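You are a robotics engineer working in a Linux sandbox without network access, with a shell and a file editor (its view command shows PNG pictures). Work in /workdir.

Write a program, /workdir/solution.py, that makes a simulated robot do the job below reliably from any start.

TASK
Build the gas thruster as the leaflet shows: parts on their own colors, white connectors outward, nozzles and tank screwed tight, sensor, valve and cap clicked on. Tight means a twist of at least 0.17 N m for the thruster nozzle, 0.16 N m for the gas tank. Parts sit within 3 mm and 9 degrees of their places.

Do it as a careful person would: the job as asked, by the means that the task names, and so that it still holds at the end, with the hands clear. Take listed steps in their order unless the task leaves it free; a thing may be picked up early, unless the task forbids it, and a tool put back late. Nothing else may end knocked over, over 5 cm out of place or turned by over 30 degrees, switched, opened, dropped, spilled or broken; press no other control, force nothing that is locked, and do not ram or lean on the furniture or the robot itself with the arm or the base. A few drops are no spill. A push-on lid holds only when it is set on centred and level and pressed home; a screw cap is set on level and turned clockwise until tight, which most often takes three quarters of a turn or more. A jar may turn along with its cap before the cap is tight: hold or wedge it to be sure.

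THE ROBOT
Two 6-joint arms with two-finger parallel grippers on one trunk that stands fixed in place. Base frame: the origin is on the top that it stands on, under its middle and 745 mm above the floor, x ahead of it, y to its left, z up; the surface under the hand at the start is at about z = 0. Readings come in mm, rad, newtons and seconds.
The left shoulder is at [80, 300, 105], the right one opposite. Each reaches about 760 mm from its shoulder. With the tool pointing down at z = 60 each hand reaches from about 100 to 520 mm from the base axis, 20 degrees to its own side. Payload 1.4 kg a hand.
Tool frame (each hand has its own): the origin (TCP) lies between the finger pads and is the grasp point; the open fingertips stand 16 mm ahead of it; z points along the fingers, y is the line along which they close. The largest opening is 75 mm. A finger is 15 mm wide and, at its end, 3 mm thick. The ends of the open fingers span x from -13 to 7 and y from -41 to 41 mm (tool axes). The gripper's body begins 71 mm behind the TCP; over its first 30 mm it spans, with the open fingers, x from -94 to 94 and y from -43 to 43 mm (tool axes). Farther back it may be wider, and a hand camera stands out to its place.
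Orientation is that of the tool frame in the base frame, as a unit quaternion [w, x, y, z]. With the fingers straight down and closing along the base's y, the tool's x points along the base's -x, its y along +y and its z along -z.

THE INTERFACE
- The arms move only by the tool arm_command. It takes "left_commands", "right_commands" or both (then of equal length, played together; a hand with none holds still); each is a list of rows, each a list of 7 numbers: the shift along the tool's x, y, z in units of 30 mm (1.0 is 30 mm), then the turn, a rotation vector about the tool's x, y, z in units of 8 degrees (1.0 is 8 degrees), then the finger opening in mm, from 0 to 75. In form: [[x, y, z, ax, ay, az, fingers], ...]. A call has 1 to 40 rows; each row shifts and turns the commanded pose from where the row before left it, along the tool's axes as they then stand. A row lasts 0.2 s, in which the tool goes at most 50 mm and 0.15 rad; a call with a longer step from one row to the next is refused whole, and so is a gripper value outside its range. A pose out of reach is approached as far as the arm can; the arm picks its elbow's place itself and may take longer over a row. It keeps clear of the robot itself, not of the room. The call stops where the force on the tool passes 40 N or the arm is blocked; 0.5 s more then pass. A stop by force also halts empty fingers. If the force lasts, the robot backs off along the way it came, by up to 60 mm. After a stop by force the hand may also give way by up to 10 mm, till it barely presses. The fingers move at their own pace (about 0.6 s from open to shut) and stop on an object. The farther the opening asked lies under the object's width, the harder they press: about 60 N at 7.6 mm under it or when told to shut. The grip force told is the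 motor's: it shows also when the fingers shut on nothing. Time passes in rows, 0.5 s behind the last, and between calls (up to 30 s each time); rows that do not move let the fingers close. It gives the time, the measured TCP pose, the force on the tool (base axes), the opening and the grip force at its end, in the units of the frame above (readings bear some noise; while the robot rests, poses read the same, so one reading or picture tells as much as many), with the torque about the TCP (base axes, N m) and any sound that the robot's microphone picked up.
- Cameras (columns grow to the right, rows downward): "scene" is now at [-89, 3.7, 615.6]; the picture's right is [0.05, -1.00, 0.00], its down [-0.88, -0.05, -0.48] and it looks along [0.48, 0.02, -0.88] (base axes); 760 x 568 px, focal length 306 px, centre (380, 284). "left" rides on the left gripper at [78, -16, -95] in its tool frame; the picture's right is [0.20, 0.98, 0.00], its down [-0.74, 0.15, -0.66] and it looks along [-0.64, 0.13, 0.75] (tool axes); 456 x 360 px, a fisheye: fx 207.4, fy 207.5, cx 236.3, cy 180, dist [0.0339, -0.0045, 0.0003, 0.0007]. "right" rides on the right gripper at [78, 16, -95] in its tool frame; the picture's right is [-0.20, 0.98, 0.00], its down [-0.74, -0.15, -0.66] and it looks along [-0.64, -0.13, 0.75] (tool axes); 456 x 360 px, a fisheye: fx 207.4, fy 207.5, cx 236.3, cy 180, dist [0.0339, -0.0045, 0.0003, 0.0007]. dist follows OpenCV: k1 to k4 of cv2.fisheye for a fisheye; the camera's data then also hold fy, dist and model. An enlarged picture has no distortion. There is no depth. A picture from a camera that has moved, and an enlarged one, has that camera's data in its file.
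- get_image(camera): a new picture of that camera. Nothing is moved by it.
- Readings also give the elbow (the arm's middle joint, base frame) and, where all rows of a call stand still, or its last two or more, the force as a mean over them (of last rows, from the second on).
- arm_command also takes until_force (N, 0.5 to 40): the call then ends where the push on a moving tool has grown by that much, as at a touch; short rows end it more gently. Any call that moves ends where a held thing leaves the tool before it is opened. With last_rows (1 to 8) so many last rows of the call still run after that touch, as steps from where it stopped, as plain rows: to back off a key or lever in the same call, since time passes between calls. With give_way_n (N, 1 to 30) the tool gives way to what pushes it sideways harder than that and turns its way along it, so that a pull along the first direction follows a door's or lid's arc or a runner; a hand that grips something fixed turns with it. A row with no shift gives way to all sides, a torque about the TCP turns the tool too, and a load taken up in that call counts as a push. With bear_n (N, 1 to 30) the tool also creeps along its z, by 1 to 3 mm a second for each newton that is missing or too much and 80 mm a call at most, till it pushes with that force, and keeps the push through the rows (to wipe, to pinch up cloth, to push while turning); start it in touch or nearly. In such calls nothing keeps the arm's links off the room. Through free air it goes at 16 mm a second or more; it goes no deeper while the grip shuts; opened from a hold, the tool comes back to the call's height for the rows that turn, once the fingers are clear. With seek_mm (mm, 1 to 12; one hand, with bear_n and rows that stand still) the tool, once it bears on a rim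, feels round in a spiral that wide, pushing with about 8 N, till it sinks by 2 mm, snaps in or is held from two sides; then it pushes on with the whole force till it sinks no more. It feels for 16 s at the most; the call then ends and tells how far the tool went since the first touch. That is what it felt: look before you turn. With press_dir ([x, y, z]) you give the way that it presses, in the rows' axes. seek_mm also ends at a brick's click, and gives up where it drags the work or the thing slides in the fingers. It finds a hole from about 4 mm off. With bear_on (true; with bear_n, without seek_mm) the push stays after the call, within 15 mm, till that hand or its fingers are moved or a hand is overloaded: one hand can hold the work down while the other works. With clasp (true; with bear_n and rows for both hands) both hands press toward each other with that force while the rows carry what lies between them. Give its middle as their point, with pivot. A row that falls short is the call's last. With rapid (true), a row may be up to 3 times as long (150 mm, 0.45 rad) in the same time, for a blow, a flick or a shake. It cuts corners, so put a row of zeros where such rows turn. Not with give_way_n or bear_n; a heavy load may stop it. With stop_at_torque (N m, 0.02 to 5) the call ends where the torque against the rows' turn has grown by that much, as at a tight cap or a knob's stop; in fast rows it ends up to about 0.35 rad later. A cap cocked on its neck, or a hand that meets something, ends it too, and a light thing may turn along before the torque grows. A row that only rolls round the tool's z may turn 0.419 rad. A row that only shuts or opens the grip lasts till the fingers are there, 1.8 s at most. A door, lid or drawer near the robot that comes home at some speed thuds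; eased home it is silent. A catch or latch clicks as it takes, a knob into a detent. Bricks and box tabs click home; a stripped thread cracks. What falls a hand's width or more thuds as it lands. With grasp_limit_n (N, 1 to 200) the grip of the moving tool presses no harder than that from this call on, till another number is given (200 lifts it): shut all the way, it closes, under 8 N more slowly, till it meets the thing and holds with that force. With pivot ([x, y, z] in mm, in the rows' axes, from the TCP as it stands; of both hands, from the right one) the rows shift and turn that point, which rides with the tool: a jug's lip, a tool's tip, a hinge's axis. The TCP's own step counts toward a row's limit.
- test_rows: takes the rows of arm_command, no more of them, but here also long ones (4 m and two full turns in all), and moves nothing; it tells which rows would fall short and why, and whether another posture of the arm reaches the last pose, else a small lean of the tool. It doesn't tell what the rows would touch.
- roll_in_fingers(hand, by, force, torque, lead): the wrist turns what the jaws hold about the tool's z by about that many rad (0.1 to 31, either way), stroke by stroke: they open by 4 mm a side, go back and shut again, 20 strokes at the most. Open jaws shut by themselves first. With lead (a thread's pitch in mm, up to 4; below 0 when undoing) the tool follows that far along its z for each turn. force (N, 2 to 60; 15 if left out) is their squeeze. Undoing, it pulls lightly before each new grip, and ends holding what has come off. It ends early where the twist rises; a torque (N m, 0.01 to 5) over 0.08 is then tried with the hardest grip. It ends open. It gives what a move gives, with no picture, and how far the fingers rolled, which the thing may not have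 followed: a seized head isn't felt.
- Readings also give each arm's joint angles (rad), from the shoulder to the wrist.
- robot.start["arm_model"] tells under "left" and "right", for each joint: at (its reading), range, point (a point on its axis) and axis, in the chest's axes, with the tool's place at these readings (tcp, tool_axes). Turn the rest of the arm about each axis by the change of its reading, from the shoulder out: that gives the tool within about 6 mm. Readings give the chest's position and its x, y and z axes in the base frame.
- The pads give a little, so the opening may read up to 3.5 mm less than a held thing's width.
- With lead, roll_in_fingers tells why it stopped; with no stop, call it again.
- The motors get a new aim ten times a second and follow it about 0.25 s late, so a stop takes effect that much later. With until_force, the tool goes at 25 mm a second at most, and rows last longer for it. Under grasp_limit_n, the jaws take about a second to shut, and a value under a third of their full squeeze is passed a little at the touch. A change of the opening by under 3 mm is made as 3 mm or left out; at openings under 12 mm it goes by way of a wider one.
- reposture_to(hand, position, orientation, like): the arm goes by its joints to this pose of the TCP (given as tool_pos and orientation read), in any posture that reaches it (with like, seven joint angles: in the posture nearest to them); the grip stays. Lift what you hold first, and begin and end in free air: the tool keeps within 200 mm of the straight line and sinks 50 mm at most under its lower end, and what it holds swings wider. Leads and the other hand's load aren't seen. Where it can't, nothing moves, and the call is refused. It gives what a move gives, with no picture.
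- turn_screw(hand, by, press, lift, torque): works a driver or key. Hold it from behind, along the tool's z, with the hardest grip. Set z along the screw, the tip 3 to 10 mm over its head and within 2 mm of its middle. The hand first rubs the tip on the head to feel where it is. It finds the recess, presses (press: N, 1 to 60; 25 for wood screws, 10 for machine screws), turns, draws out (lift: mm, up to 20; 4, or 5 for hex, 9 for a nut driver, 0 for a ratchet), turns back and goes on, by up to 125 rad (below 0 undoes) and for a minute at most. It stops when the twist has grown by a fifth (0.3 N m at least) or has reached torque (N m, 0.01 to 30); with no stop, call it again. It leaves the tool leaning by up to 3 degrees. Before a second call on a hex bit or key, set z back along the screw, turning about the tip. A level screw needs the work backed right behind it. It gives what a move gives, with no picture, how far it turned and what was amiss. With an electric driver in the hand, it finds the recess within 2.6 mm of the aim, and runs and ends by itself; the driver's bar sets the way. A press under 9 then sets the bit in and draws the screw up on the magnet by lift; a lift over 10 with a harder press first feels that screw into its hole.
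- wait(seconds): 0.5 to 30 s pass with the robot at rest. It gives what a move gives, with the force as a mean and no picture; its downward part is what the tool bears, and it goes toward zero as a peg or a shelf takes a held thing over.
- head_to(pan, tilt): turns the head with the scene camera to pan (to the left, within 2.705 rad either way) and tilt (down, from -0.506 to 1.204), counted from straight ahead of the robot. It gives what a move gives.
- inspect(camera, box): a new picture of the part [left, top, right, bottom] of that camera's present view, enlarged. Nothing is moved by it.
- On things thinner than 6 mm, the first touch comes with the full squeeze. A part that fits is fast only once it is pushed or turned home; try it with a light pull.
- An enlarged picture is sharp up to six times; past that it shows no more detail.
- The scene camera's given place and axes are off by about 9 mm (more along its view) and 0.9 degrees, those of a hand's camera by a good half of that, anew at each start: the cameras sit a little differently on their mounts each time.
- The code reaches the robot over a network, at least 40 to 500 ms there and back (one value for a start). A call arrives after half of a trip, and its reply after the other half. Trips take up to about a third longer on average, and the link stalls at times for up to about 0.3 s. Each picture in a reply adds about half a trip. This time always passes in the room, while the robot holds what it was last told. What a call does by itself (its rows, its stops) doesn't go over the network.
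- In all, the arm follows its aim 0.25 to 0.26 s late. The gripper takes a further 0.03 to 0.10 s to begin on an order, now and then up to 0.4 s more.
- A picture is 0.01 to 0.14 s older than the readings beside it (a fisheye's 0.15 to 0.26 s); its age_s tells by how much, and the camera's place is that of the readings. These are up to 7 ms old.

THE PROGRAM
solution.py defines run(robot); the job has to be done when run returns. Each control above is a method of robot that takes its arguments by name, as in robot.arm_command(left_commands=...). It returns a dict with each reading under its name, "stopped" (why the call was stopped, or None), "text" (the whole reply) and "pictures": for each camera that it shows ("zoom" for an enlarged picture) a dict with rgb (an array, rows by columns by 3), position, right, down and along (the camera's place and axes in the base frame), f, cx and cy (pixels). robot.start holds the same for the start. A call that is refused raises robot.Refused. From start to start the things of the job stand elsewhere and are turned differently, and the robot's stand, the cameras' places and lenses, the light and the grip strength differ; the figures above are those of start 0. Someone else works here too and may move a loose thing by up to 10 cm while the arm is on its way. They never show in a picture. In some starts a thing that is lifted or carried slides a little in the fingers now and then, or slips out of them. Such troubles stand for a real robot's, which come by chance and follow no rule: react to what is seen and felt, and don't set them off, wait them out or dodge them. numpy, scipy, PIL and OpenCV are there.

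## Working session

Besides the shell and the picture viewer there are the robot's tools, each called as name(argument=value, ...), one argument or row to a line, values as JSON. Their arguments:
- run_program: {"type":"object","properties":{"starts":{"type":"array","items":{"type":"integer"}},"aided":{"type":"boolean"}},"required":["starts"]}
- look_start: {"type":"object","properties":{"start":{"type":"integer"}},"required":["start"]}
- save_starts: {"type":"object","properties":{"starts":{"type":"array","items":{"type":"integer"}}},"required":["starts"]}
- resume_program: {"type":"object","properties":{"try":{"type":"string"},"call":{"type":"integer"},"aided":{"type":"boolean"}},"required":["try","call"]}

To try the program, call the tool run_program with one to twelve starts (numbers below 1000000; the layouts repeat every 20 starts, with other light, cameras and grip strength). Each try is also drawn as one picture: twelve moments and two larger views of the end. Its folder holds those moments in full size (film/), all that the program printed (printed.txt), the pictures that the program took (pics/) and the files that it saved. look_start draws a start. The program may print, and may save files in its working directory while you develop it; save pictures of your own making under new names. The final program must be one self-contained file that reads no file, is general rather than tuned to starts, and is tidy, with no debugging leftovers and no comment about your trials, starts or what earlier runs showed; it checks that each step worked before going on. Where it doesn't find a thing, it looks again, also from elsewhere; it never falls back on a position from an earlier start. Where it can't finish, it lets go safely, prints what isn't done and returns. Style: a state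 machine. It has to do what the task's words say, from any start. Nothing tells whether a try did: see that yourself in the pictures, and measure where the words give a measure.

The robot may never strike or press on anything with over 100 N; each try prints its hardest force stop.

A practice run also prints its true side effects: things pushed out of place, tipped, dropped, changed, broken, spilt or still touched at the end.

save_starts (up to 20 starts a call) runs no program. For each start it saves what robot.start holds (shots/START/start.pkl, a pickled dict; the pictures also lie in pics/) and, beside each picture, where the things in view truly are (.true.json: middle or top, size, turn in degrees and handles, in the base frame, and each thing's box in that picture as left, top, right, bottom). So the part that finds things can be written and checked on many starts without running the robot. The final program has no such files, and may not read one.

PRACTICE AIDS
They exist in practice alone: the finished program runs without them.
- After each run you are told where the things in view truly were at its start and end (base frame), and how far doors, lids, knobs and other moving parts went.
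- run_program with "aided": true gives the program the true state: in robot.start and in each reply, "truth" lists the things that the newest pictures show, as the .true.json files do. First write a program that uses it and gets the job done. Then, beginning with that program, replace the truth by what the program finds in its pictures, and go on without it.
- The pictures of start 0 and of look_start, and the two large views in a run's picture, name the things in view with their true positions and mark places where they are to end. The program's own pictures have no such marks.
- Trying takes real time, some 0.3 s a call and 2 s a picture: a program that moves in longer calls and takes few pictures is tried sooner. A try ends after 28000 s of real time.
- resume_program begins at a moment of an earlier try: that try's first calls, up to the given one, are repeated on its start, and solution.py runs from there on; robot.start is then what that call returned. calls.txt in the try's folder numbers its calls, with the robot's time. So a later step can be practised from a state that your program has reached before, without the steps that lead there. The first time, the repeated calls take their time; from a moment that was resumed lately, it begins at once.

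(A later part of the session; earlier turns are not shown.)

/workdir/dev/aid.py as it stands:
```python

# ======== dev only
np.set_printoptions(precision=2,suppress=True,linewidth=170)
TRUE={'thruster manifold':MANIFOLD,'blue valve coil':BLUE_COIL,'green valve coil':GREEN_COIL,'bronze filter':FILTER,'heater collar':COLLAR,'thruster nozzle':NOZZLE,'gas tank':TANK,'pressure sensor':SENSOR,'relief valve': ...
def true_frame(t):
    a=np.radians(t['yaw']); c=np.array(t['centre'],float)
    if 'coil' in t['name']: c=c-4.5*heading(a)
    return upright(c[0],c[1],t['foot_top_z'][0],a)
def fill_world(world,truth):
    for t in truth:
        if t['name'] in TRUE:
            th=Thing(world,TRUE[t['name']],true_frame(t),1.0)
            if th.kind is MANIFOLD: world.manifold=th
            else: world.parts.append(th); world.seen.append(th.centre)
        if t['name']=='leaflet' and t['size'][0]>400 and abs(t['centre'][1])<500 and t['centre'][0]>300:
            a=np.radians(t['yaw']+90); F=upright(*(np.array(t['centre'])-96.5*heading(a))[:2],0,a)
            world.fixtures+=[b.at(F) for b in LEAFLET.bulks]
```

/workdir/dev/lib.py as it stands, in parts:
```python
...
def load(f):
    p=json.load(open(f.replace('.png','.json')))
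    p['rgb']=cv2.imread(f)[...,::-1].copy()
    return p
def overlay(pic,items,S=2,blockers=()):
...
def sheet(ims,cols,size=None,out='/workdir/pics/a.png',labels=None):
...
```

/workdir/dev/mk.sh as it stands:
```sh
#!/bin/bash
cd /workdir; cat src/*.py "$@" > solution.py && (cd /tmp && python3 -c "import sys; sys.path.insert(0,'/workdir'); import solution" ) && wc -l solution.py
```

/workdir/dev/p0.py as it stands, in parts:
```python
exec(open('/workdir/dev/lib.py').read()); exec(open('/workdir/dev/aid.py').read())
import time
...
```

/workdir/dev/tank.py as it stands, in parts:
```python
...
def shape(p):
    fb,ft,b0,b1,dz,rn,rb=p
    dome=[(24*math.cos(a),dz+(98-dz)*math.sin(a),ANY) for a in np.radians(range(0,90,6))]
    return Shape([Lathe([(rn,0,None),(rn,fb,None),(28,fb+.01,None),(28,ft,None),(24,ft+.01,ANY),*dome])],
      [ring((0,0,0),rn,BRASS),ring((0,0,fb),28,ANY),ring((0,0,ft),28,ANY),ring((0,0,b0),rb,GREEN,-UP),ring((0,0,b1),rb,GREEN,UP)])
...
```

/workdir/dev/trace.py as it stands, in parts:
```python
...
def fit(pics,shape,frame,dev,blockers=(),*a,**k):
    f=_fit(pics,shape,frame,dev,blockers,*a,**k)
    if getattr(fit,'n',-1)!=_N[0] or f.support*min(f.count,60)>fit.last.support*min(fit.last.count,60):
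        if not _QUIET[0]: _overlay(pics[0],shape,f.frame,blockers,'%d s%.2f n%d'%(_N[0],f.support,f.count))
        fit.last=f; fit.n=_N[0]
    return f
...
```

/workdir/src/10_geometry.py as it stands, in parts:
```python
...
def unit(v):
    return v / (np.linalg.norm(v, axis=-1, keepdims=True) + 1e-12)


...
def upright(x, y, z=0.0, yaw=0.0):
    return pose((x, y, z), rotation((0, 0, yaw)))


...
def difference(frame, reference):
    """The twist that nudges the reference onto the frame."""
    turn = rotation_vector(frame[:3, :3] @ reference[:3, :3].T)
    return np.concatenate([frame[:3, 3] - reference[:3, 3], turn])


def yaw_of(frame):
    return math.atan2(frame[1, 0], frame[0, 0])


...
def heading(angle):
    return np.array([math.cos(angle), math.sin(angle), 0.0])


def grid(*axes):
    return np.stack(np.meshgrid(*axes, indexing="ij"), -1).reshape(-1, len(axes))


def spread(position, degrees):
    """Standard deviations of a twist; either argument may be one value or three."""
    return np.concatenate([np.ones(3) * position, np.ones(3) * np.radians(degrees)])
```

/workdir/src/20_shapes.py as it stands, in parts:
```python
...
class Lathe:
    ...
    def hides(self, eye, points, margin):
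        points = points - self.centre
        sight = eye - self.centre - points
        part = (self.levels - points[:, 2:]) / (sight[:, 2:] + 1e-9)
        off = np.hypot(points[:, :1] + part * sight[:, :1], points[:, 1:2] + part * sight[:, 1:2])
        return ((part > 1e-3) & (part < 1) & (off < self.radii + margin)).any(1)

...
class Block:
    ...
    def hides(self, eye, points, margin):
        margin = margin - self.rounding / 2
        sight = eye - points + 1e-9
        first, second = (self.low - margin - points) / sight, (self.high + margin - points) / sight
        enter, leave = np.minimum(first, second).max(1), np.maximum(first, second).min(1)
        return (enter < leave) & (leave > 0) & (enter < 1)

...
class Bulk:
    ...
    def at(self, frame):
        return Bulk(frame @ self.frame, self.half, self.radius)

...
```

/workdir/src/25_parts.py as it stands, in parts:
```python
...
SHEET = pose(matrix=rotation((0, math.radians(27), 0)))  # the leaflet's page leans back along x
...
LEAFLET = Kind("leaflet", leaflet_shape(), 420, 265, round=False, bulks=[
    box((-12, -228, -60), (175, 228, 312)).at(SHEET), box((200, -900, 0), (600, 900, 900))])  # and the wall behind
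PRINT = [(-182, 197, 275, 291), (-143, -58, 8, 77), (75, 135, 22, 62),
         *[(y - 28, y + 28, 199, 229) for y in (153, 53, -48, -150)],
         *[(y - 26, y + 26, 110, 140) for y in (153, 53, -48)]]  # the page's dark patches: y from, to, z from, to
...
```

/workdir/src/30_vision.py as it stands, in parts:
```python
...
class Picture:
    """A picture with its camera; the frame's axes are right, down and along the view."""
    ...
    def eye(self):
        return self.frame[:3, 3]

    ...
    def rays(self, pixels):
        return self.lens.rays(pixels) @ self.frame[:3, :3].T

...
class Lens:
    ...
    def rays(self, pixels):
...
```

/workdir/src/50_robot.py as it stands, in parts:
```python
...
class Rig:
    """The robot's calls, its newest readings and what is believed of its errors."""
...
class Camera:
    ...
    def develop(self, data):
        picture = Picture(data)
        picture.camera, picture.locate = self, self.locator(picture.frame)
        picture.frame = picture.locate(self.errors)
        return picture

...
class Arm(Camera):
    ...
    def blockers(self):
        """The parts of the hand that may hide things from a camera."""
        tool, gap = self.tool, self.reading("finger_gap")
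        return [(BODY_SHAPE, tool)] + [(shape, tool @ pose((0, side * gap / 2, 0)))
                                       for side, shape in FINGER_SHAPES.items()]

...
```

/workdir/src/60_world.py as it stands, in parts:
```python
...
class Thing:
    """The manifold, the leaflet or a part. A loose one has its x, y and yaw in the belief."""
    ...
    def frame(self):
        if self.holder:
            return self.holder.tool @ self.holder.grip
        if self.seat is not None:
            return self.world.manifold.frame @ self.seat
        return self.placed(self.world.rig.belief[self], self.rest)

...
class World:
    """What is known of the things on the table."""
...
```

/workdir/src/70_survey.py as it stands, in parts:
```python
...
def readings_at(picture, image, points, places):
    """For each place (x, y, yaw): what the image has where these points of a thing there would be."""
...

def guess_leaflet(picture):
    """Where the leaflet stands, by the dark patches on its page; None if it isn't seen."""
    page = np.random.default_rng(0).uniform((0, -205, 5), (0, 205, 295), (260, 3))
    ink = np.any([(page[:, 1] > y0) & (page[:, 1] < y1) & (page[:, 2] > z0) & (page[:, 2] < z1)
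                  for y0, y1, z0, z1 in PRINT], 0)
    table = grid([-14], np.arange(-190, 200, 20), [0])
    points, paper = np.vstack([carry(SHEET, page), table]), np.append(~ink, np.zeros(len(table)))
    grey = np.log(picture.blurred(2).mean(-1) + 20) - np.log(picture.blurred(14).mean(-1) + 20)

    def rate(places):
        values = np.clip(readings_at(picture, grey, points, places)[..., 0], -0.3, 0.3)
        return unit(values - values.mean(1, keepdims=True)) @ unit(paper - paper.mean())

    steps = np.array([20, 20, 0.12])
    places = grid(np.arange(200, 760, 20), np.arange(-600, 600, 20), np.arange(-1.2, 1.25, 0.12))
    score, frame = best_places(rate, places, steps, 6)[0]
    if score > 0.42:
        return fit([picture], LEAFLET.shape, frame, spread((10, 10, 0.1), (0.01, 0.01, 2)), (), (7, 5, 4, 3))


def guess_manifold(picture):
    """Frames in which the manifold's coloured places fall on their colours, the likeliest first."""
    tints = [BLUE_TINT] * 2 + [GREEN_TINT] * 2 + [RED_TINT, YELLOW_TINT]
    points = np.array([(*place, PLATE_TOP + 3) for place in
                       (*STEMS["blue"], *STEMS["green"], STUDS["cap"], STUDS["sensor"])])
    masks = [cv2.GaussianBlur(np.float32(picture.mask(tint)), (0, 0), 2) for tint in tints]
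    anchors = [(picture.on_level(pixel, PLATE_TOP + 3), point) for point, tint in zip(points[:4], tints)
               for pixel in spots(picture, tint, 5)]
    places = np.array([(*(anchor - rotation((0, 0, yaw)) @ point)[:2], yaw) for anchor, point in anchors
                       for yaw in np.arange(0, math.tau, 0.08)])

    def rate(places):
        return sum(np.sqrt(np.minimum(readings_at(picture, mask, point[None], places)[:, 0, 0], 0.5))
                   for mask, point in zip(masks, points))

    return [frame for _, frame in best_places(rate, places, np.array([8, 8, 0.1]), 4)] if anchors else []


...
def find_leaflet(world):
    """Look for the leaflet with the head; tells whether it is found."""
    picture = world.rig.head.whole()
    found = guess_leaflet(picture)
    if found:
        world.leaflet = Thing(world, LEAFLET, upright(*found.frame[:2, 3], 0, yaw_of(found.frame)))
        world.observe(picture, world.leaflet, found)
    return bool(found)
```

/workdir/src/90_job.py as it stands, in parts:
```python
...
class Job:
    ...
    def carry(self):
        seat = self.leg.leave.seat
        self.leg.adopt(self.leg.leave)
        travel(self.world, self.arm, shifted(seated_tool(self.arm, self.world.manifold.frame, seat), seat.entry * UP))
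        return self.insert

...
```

```bash
cd /workdir; head -30 runs/023_start42/log.txt | cut -c1-220; echo; grep -E "TROUBLE|found|lookalike|FAILED|check_seat|\* " runs/023_start47/log.txt | cut -c1-200 | head -70
```

```text
[0 0s] == FIND_KIT
[1 0s] find_leaflet True
[3 0s] find_manifold True s1.00 n335 (array([205.71,  75.85,  20.88]), np.float64(-67.0))
[3 0s] == SEARCH
[8 0s]   found scene tank(497,-147) m0.73
[17 0s] TROUBLE the left arm finds no clear way
[17 0s] == RECOVER
[17 0s] == TAKE_STOCK
[17 0s] TROUBLE the left arm finds no clear way
[17 0s] == RECOVER
[17 0s] == TAKE_STOCK
[17 0s] TROUBLE the left arm finds no clear way
[17 0s] == RECOVER
[17 0s] == TAKE_STOCK
[17 0s] TROUBLE the left arm finds no clear way
[17 0s] == RECOVER
[17 0s] == TAKE_STOCK
[17 0s] TROUBLE the left arm finds no clear way
[17 0s] == RECOVER
[17 0s] == TAKE_STOCK
[17 0s] TROUBLE the left arm finds no clear way
[17 0s] == RECOVER
[17 0s] == TAKE_STOCK
[17 0s] TROUBLE the left arm finds no clear way
[17 0s] == RECOVER
[17 0s] == TAKE_STOCK
[17 0s] TROUBLE the left arm finds no clear way
[17 0s] == RECOVER
[17 0s] == TAKE_STOCK
[17 0s] TROUBLE the left arm finds no clear way

[4 0s]   found scene green coil(241,40) m0.97 green coil(231,114) m0.86 nozzle(307,78) m0.84 nozzle(367,44) m0.75 cap(252,183) m0.71 tank(453,9) m0.61
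[5 0s]   found scene blue coil(335,583) m0.88 valve(261,305) m0.67 nozzle(381,413) m0.57 blue coil(411,339) m0.54
[6 0s]   found scene green coil(241,40) m0.98 collar(109,-50) m0.92 green coil(231,114) m0.88 nozzle(307,78) m0.85 nozzle(139,88) m0.76 cap(252,183) m0.71 valve(261,305) m0.67 -green coil -green coil 
[7 0s]   found scene blue coil(335,583) m0.91 blue coil(411,339) m0.61 -blue coil -blue coil
[22 15s]   found scene nozzle(381,413) m0.66 filter(262,386) m0.63 -nozzle
[28 22s]   found scene sensor(496,422) m0.85 nozzle(381,413) m0.66 blue coil(411,339) m0.63 -blue coil -nozzle
[29 22s]   found scene nozzle(381,413) m0.68 -nozzle
[89 118s] check_seat s0.72 n88 [-0.22 -0.24 -0.32 -0.94  1.36 -0.58]
[119 159s] check_seat s0.78 n74 [ 0.17 -0.04 -1.11  0.22  0.27 -1.27]
[154 209s] check_seat s0.71 n85 [-0.06 -0.3  -0.66 -0.64  1.46 -0.31]
[191 262s] check_seat s0.98 n105 [-0.29 -0.14 -1.37  1.15  0.64  0.16]
[274 426s] check_seat s0.81 n129 [ 0.01  0.1  -0.36  0.25 -0.04 -0.  ]
[361 594s] check_seat s0.83 n130 [-0.03  0.15 -0.2   0.24  0.03 -0.  ]
[460 773s] check_seat s0.78 n123 [-0.15  0.22 -0.23  0.16  0.04 -0.  ]
[543 939s] check_seat s0.82 n136 [-0.12  0.15 -0.69  0.16 -0.02  0.  ]
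[566 981s]     * arm_command {} None {'heard': 'snap'}
[571 985s] check_seat s0.77 n54 [-0.08 -0.06 -0.29  0.36  0.33 -0.  ]
[595 1021s]     * arm_command {} None {'heard': 'snap'}
[600 1026s] check_seat s0.84 n86 [-0.46 -0.07  0.55 -0.08  0.17 -0.  ]
[622 1061s]     * arm_command {} None {'heard': 'snap'}
[627 1065s] check_seat s0.89 n76 [-0.1  -0.05 -0.08 -0.07 -0.31  0.  ]
[654 1097s] check_seat s0.90 n44 [-0.01  0.41 -0.72  0.    0.25 -0.  ]
[759 1282s] check_seat s0.84 n247 [-0.03  0.28  0.47 -0.25 -0.14 -0.  ]
[790 1329s] check_seat s0.94 n162 [-0.22 -0.77  0.11 -0.18 -0.04 -0.  ]
```

```bash
cd /workdir && ls runs/023_start42/pics | head -5; cat > dev/s6.py <<'EOF'
exec(open('/workdir/dev/lib.py').read())
f=sorted(glob.glob(sys.argv[1]+'/pics/*scene.png'))[0]
p=Picture(load(f)); _bp=best_places
def best_places(*a):
    r=_bp(*a); print([(round(s,2),F[:2,3].round(),round(np.degrees(yaw_of(F)))) for s,F in r]); return r
r=guess_leaflet(p); print(r.frame[:3,3],np.degrees(yaw_of(r.frame)),r.support)
sheet([overlay(p,[(LEAFLET.shape,r.frame)])],1,1100)
EOF
python3 dev/s6.py runs/023_start42
```

```text
000_left.json
000_left.png
000_right.json
000_right.png
000_scene.json
[(np.float64(0.48), array([199., 363.]), -62), (np.float64(0.43), array([542., 167.]), -1), (np.float64(0.41), array([ 491., -400.]), 71), (np.float64(0.4), array([214.,  65.]), -57), (np.float64(0.36), array([652., 576.]), -66), (np.float64(0.34), array([420., 244.]), -50)]
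[205.64 363.8   -0.  ] -60.01289149581741 0.4003259542436233
```

View /workdir/pics/a.png

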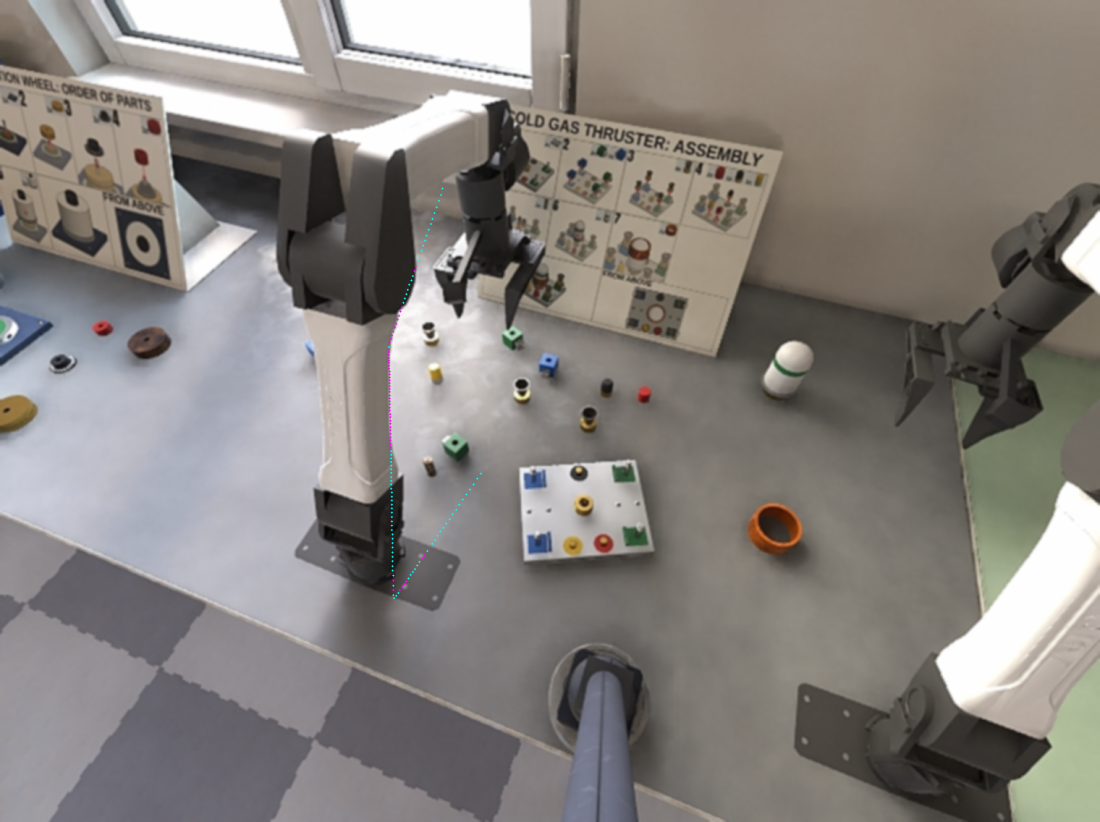

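```bash
cd /workdir && python3 - <<'EOF'
def sub(path, old, new, count=1):
    s=open(path).read()
    assert old in s, (path, old[:60])
    open(path,'w').write(s.replace(old,new,count))
p='src/70_survey.py'
s=open(p).read()
a=s.index('def guess_leaflet'); b=s.index('def guess_manifold')
s=s[:a]+'''def guess_leaflet(picture, blockers):
    """Where the leaflet stands, by the dark patches on its page; None if it isn't seen."""
    page = np.random.default_rng(0).uniform((0, -205, 5), (0, 205, 295), (400, 3))
    ink = np.any([(page[:, 1] > y0) & (page[:, 1] < y1) & (page[:, 2] > z0) & (page[:, 2] < z1)
                  for y0, y1, z0, z1 in PRINT], 0)
    table = grid([-14], np.arange(-190, 200, 12), [0])
    points, paper = np.vstack([carry(SHEET, page), table]), np.append(~ink, np.zeros(len(table)))
    far = picture.eye + 2000 * picture.rays(grid(*[np.arange(2, side, 4) for side in picture.size]))
    free = ~np.any([shape.hides(frame, picture.eye, far, 8.0) for shape, frame in blockers], 0)
    free = cv2.resize(np.float32(free.reshape(picture.size // 4).T), picture.size)
    grey = np.log(picture.blurred(2).mean(-1) + 20) - np.log(picture.blurred(14).mean(-1) + 20)

    def rate(places):
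        values, weights = np.moveaxis(readings_at(picture, np.dstack([np.clip(grey, -0.3, 0.3), free]), points, places), -1, 0)
        values, marks = (weights * (one - (weights * one).sum(1, keepdims=True) / (weights.sum(1, keepdims=True) + 1))
                         for one in (values, paper))
        return np.sum(unit(values) * unit(marks), 1) * np.sqrt(weights.mean(1))

    places = grid(np.arange(200, 760, 20), np.arange(-600, 600, 20), np.arange(-1.2, 1.25, 0.12))
    bearings = np.arctan2(places[:, 1] - picture.eye[1], places[:, 0] - picture.eye[0])
    score, frame = best_places(rate, places[np.abs(places[:, 2] - bearings) < 0.7], np.array([20, 20, 0.12]), 6)[0]
    if score > 0.4:
        return fit([picture], LEAFLET.shape, frame, spread((10, 10, 0.1), (0.01, 0.01, 2)), blockers, (7, 5, 4, 3))


'''+s[b:]
s=s.replace("found = guess_leaflet(picture)","found = guess_leaflet(picture, world.blockers(picture.camera, ignoring=world.things))")
open(p,'w').write(s)
EOF
cat > dev/s6.py <<'EOF'
exec(open('/workdir/dev/s4.py').read().split('ims=[]')[0])
def leaf_true(T):
    for t in T:
        if t['name']=='leaflet' and t['size'][0]>400 and abs(t['centre'][1])<500 and t['centre'][0]>300:
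            a=np.radians(t['yaw']+90); return upright(*(np.array(t['centre'])-96.5*heading(a))[:2],0,a)
_bp=best_places
def best_places(*a):
    r=_bp(*a); best_places.r=r; return r
cases=[(s,pickle.load(open(f'shots/{s}/start.pkl','rb')),s) for s in range(20)]
for d in sorted(glob.glob('runs/02[23]_*')):
    s=int(d.split('start')[1]); S=dict(pickle.load(open(f'shots/{s%20}/start.pkl','rb'))); S['pictures']={**S['pictures'],'scene':load(d+'/pics/000_scene.png')}; cases.append((s,S,s%20))
for s,S,l in cases[int(sys.argv[1])::2]:
    class R: start=S
    w=World(Rig(R)); p=w.rig.head.develop(S['pictures']['scene']); L=leaf_true(json.load(open(f'shots/{l}/pics/000_scene.true.json'))['things']); t=time.time()
    f=guess_leaflet(p,w.blockers(w.rig.head)); r=best_places.r
    wrong=[round(float(a),2) for a,F in r if np.linalg.norm((F-r[0][1])[:2,3])>60]
    print(s,'%.2f'%r[0][0],wrong[:1],f and L is not None and difference(f.frame,L)[[0,1,5]]*(1,1,57.3),'%.1fs'%(time.time()-t))
EOF
export OMP_NUM_THREADS=1 OPENBLAS_NUM_THREADS=1; (python3 dev/s6.py 0 > /tmp/a0 2>&1 & python3 dev/s6.py 1 >/tmp/a1 2>&1; wait; cat /tmp/a0 /tmp/a1)
```

```text
0 0.63 [0.36] [ 4.8  -7.69  0.17] 1.8s
2 0.58 [0.38] [-14.44  -3.94   0.46] 1.5s
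4 0.74 [0.44] [26.03 25.16  0.96] 1.4s
6 0.68 [0.41] [ 6.36  7.15 -0.71] 1.5s
8 0.67 [0.34] [-14.99  -6.22  -0.33] 1.5s
10 0.61 [0.39] [10.44 -2.03  0.02] 1.3s
12 0.57 [0.4] [-16.14   3.8   -0.17] 1.1s
14 0.74 [0.37] [ 0.65 12.95  0.58] 1.2s
16 0.72 [0.35] [15.76 16.07  0.18] 1.3s
18 0.69 [0.37] [20.37 24.81  0.21] 1.4s
22 0.58 [0.42] [10.86 -4.89 -0.27] 1.2s
25 0.70 [0.43] [13.58  6.68  1.16] 1.2s
30 0.64 [0.38] [-0.98 -8.42 -0.66] 1.3s
32 0.66 [0.41] [  3.22 -20.21   0.92] 1.3s
35 0.74 [0.4] [-15.94 -14.37  -0.09] 1.3s
38 0.55 [0.36] [-14.07 -12.25  -1.11] 1.3s
42 0.60 [0.42] [ 6.97 -6.44 -1.36] 1.4s
1 0.68 [0.31] False 1.7s
3 0.73 [0.32] False 1.6s
5 0.65 [0.38] [20.71  7.64  1.39] 1.4s
7 0.54 [0.38] [-6.    0.95 -1.25] 1.6s
9 0.74 [0.38] [  4.55 -12.99   0.9 ] 1.6s
11 0.68 [0.43] [ 1.2   6.94 -1.15] 1.6s
13 0.73 [0.36] [ 9.05 -4.26 -0.44] 1.4s
15 0.73 [0.39] [ -4.88 -20.46  -0.88] 1.5s
17 0.69 [0.34] [ 0.68 12.95 -0.09] 1.7s
19 0.74 [0.4] [16.71  4.31 -0.57] 1.5s
23 0.70 [0.34] False 1.6s
26 0.62 [0.38] [ 9.56  2.34 -1.09] 1.5s
31 0.69 [0.39] [-10.97  -7.87  -0.89] 1.6s
33 0.74 [0.4] [-6.15 11.74 -0.06] 1.5s
36 0.76 [0.36] [6.84 4.58 0.22] 1.6s
39 0.59 [0.33] [-6.69 -0.27  0.03] 1.6s
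47 0.55 [0.38] [ -7.69 -16.43   0.14] 1.4s
```

```bash
cd /workdir && sed -i 's/    if score > 0.4:/    if score > 0.48:/' src/70_survey.py && python3 - <<'EOF'
s=open('/workdir/dev/aid.py').read()
s=s.replace("world.fixtures+=[b.at(F) for b in LEAFLET.bulks]","world.leaflet=Thing(world,LEAFLET,F,1.0)\n    world.bare[:]=True; world.bare[0]=False")
open('/workdir/dev/aid.py','w').write(s)
EOF
grep -n "leaflet" shots/1/pics/000_scene.true.json | head -3; python3 -c "
import json
for s in (1,3):
  print([t for t in json.load(open(f'/workdir/shots/{s}/pics/000_scene.true.json'))['things'] if t['name']=='leaflet'])"
export OMP_NUM_THREADS=1 OPENBLAS_NUM_THREADS=1; (python3 dev/p0.py 0 2 4 6 8 10 12 14 16 18 > /tmp/a0 2>&1 & python3 dev/p0.py 1 3 5 7 9 11 13 15 17 19 >/tmp/a1 2>&1; wait; cat /tmp/a0 /tmp/a1)
```

```text
[]
[{'name': 'leaflet', 'centre': [464.0, 580.0, 133.0], 'size': [420.0, 193.0, 265.0], 'yaw': -90.0, 'tilt': 0, 'foot_top_z': [0.0, 265.0], 'box': [0, 301, 53, 404]}]
0 11s bl:l0(3) bl:l0(4) gr:r0s(7) gr:r36(11) no:l0/210(5) no:l0/210(5) no:l0/165(5) no:r18/120(8) va:l0(3) se:l0(3) ca:r9(4) fi:l0(2) ta:l27/150(8) co:r18(6)
2 9s bl:l0(3) gr:l0(4) gr:l0(4) bl:l0(4) no:l0/210(5) no:l0/210(5) no:l0/195(5) no:l0/180(5) se:l0(3) va:l0(3) ca:r0(6) fi:l0(2) ta:r18/135(6) co:r9(3)
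4 11s gr:r0(3) gr:r9(5) bl:r9(5) bl:r-18(7) no:r0/195(5) no:r0/180(5) no:r0/165(6) no:r45>SET(18) no:r-9/165(6) se:r0(3) va:r0(3) ca:r-9(7) fi:r0(2) ta:r0/210(4) co:r36(10)
6 13s bl:l0(4) bl:l0(4) gr:r18s(9) gr:l45>SET(14) gr:l0(4) no:l0/195(5) no:l0/195(5) no:l0/210(5) no:l0/210(5) absent valve se:l0(4) ca:r-9(7) fi:l0(2) ta:r18/105(7) co:l0(4)
8 10s bl:r0(3) gr:r0(4) gr:r9(5) bl:r0x(8) no:r0/210(5) no:r0/210(5) no:r0/165(5) no:r0/210(6) va:r0(3) se:r0(4) ca:r0(4) fi:r0(3) ta:r27/150(8) co:r36(10)
10 13s bl:l0(3) gr:l9(6) gr:l-9s(10) bl:l45t>SET(21) bl:l0(4) no:l0/210(5) no:l0/210(5) no:l0/165(5) no:l-9/60(10) ca:l0(4) se:l0(5) va:l27(8) fi:l0(2) ta:l0/195(4) co:l0(4)
12 15s gr:l0(4) bl:l9(4) gr:r-9(5) bl:l45>SET(16) bl:l0(5) no:l0/165(5) no:l0/150(6) no:l18/135(9) no:r0>SET(12) no:l0/210(5) va:l0(3) ca:l0(4) se:l0(5) fi:l0(2) ta:r27/75(10) co:l0(2)
14 13s gr:r0(4) bl:r0(4) gr:r0(4) bl:r9(4) no:r0/210(5) no:r0/210(5) no:r0/210(5) no:l0>SET(11) no:r0/210(5) se:r0(3) va:r0(3) ca:r0(5) fi:r0(2) ta:r27/150(8) co:r0(3)
16 17s bl:r0(4) bl:r9(4) gr:r36>SET(14) gr:r0(4) gr:r27x>SET(16) gr:r0(3) no:r0/210(5) no:r0/150(5) no:r9/210(6) no:r9/105(8) absent cap va:r0(4) se:r0(5) fi:r0(2) ta:r18/135(6) co:r-9(4)
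18 14s gr:r0(4) bl:r9(5) bl:r18(7) gr:r27x(15) no:r0/150(5) no:r9/150(6) no:r18/105(8) no:r27/90(11) va:r0(4) se:r0(5) ca:r36(13) fi:r0(3) ta:r54>SET(19) ta:r18/105(7) co:r18(5)
1 10s bl:r0(3) gr:r0(4) bl:r-9(5) gr:r0s(7) no:r0/165(5) no:r0/165(5) no:r0/150(5) no:r9/135(7) va:r0(3) ca:r0(4) se:r27(8) fi:r0(2) ta:r18/150(6) co:r0(3)
3 11s bl:r0(4) gr:r18(8) gr:r0x(9) bl:r-27>SET(13) bl:r0(4) no:r0/210(5) no:r0/210(5) no:r0/210(5) no:r0/210(5) va:r0(3) ca:r0(3) se:r-9(6) fi:r0(2) ta:r9/180(5) absent collar
5 13s gr:r0(4) bl:r0(4) gr:r18(7) bl:l-45>SET(16) bl:r0(4) no:r0/210(5) no:r0/195(5) no:r0/180(5) no:r0/210(6) se:r0(3) ca:r0(4) va:r0(5) fi:r0(2) ta:r0/210(4) co:r36(9)
7 10s bl:l0(3) bl:l0(4) gr:l0(4) gr:l0x(9) no:l0/210(5) no:l0/210(5) no:l0/150(5) no:l9/195(6) va:l0(3) se:l0(3) ca:l0(6) fi:l0(2) ta:l18/150(6) co:l0(3)
9 10s bl:r0(3) bl:r0(4) gr:r0(4) gr:r0(4) no:r0/210(5) no:r0/210(5) no:r27/150(10) no:r27/165(13) va:r0(3) se:r0(3) ca:r27(9) fi:r0(2) ta:r54>SET(16) ta:r9/150(5) co:r9(4)
11 11s bl:r0(3) gr:r0(4) bl:r-9(5) gr:r9(5) no:r0/195(5) no:r0/210(5) no:r0/210(5) no:r0/195(5) va:l0(3) ca:r0(4) se:r0(4) fi:r0(2) ta:r36/135(11) co:r9(3)
13 29s bl:r0(3) bl:r0x(9) gr:r18>SET(14) gr:r18(6) NONE:green coil no:r0/210(5) no:r0/210(5) no:r27/105(9) no:r18/105(9) va:r0(3) se:r9(3) ca:r0(6) fi:r0(3) ta:r36/120(12) NONE:collar
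15 12s gr:r9(4) bl:r0x(8) bl:r0x(9) gr:r36x(18) no:r0/210(5) no:r0/210(5) no:r0/195(5) no:r0/210(6) se:r0(3) va:r0(3) ca:r27(9) fi:r0(2) ta:r9/180(4) co:r27(7)
17 16s bl:r0(4) gr:r27(8) bl:r18s(10) gr:r27>SET(12) gr:r0(4) no:r0/180(5) no:r18/150(8) no:l-18>SET(15) no:r9/150(6) no:r45/75(18) se:r0(4) va:r9(4) ca:r27(9) fi:r0(3) ta:r18/120(6) co:r-9(4)
19 10s bl:r0(3) gr:r0(4) bl:r0s(7) gr:r9s(8) no:r0/165(5) no:r-9/165(7) no:r45>SET(17) no:r9/210(6) absent nozzle se:r0(3) va:r0(3) ca:r36(11) fi:r0(2) ta:r9/135(5) co:r18(5)
```

```bash
cd /workdir && dev/mk.sh dev/trace.py
```

```text
2509 solution.py
```

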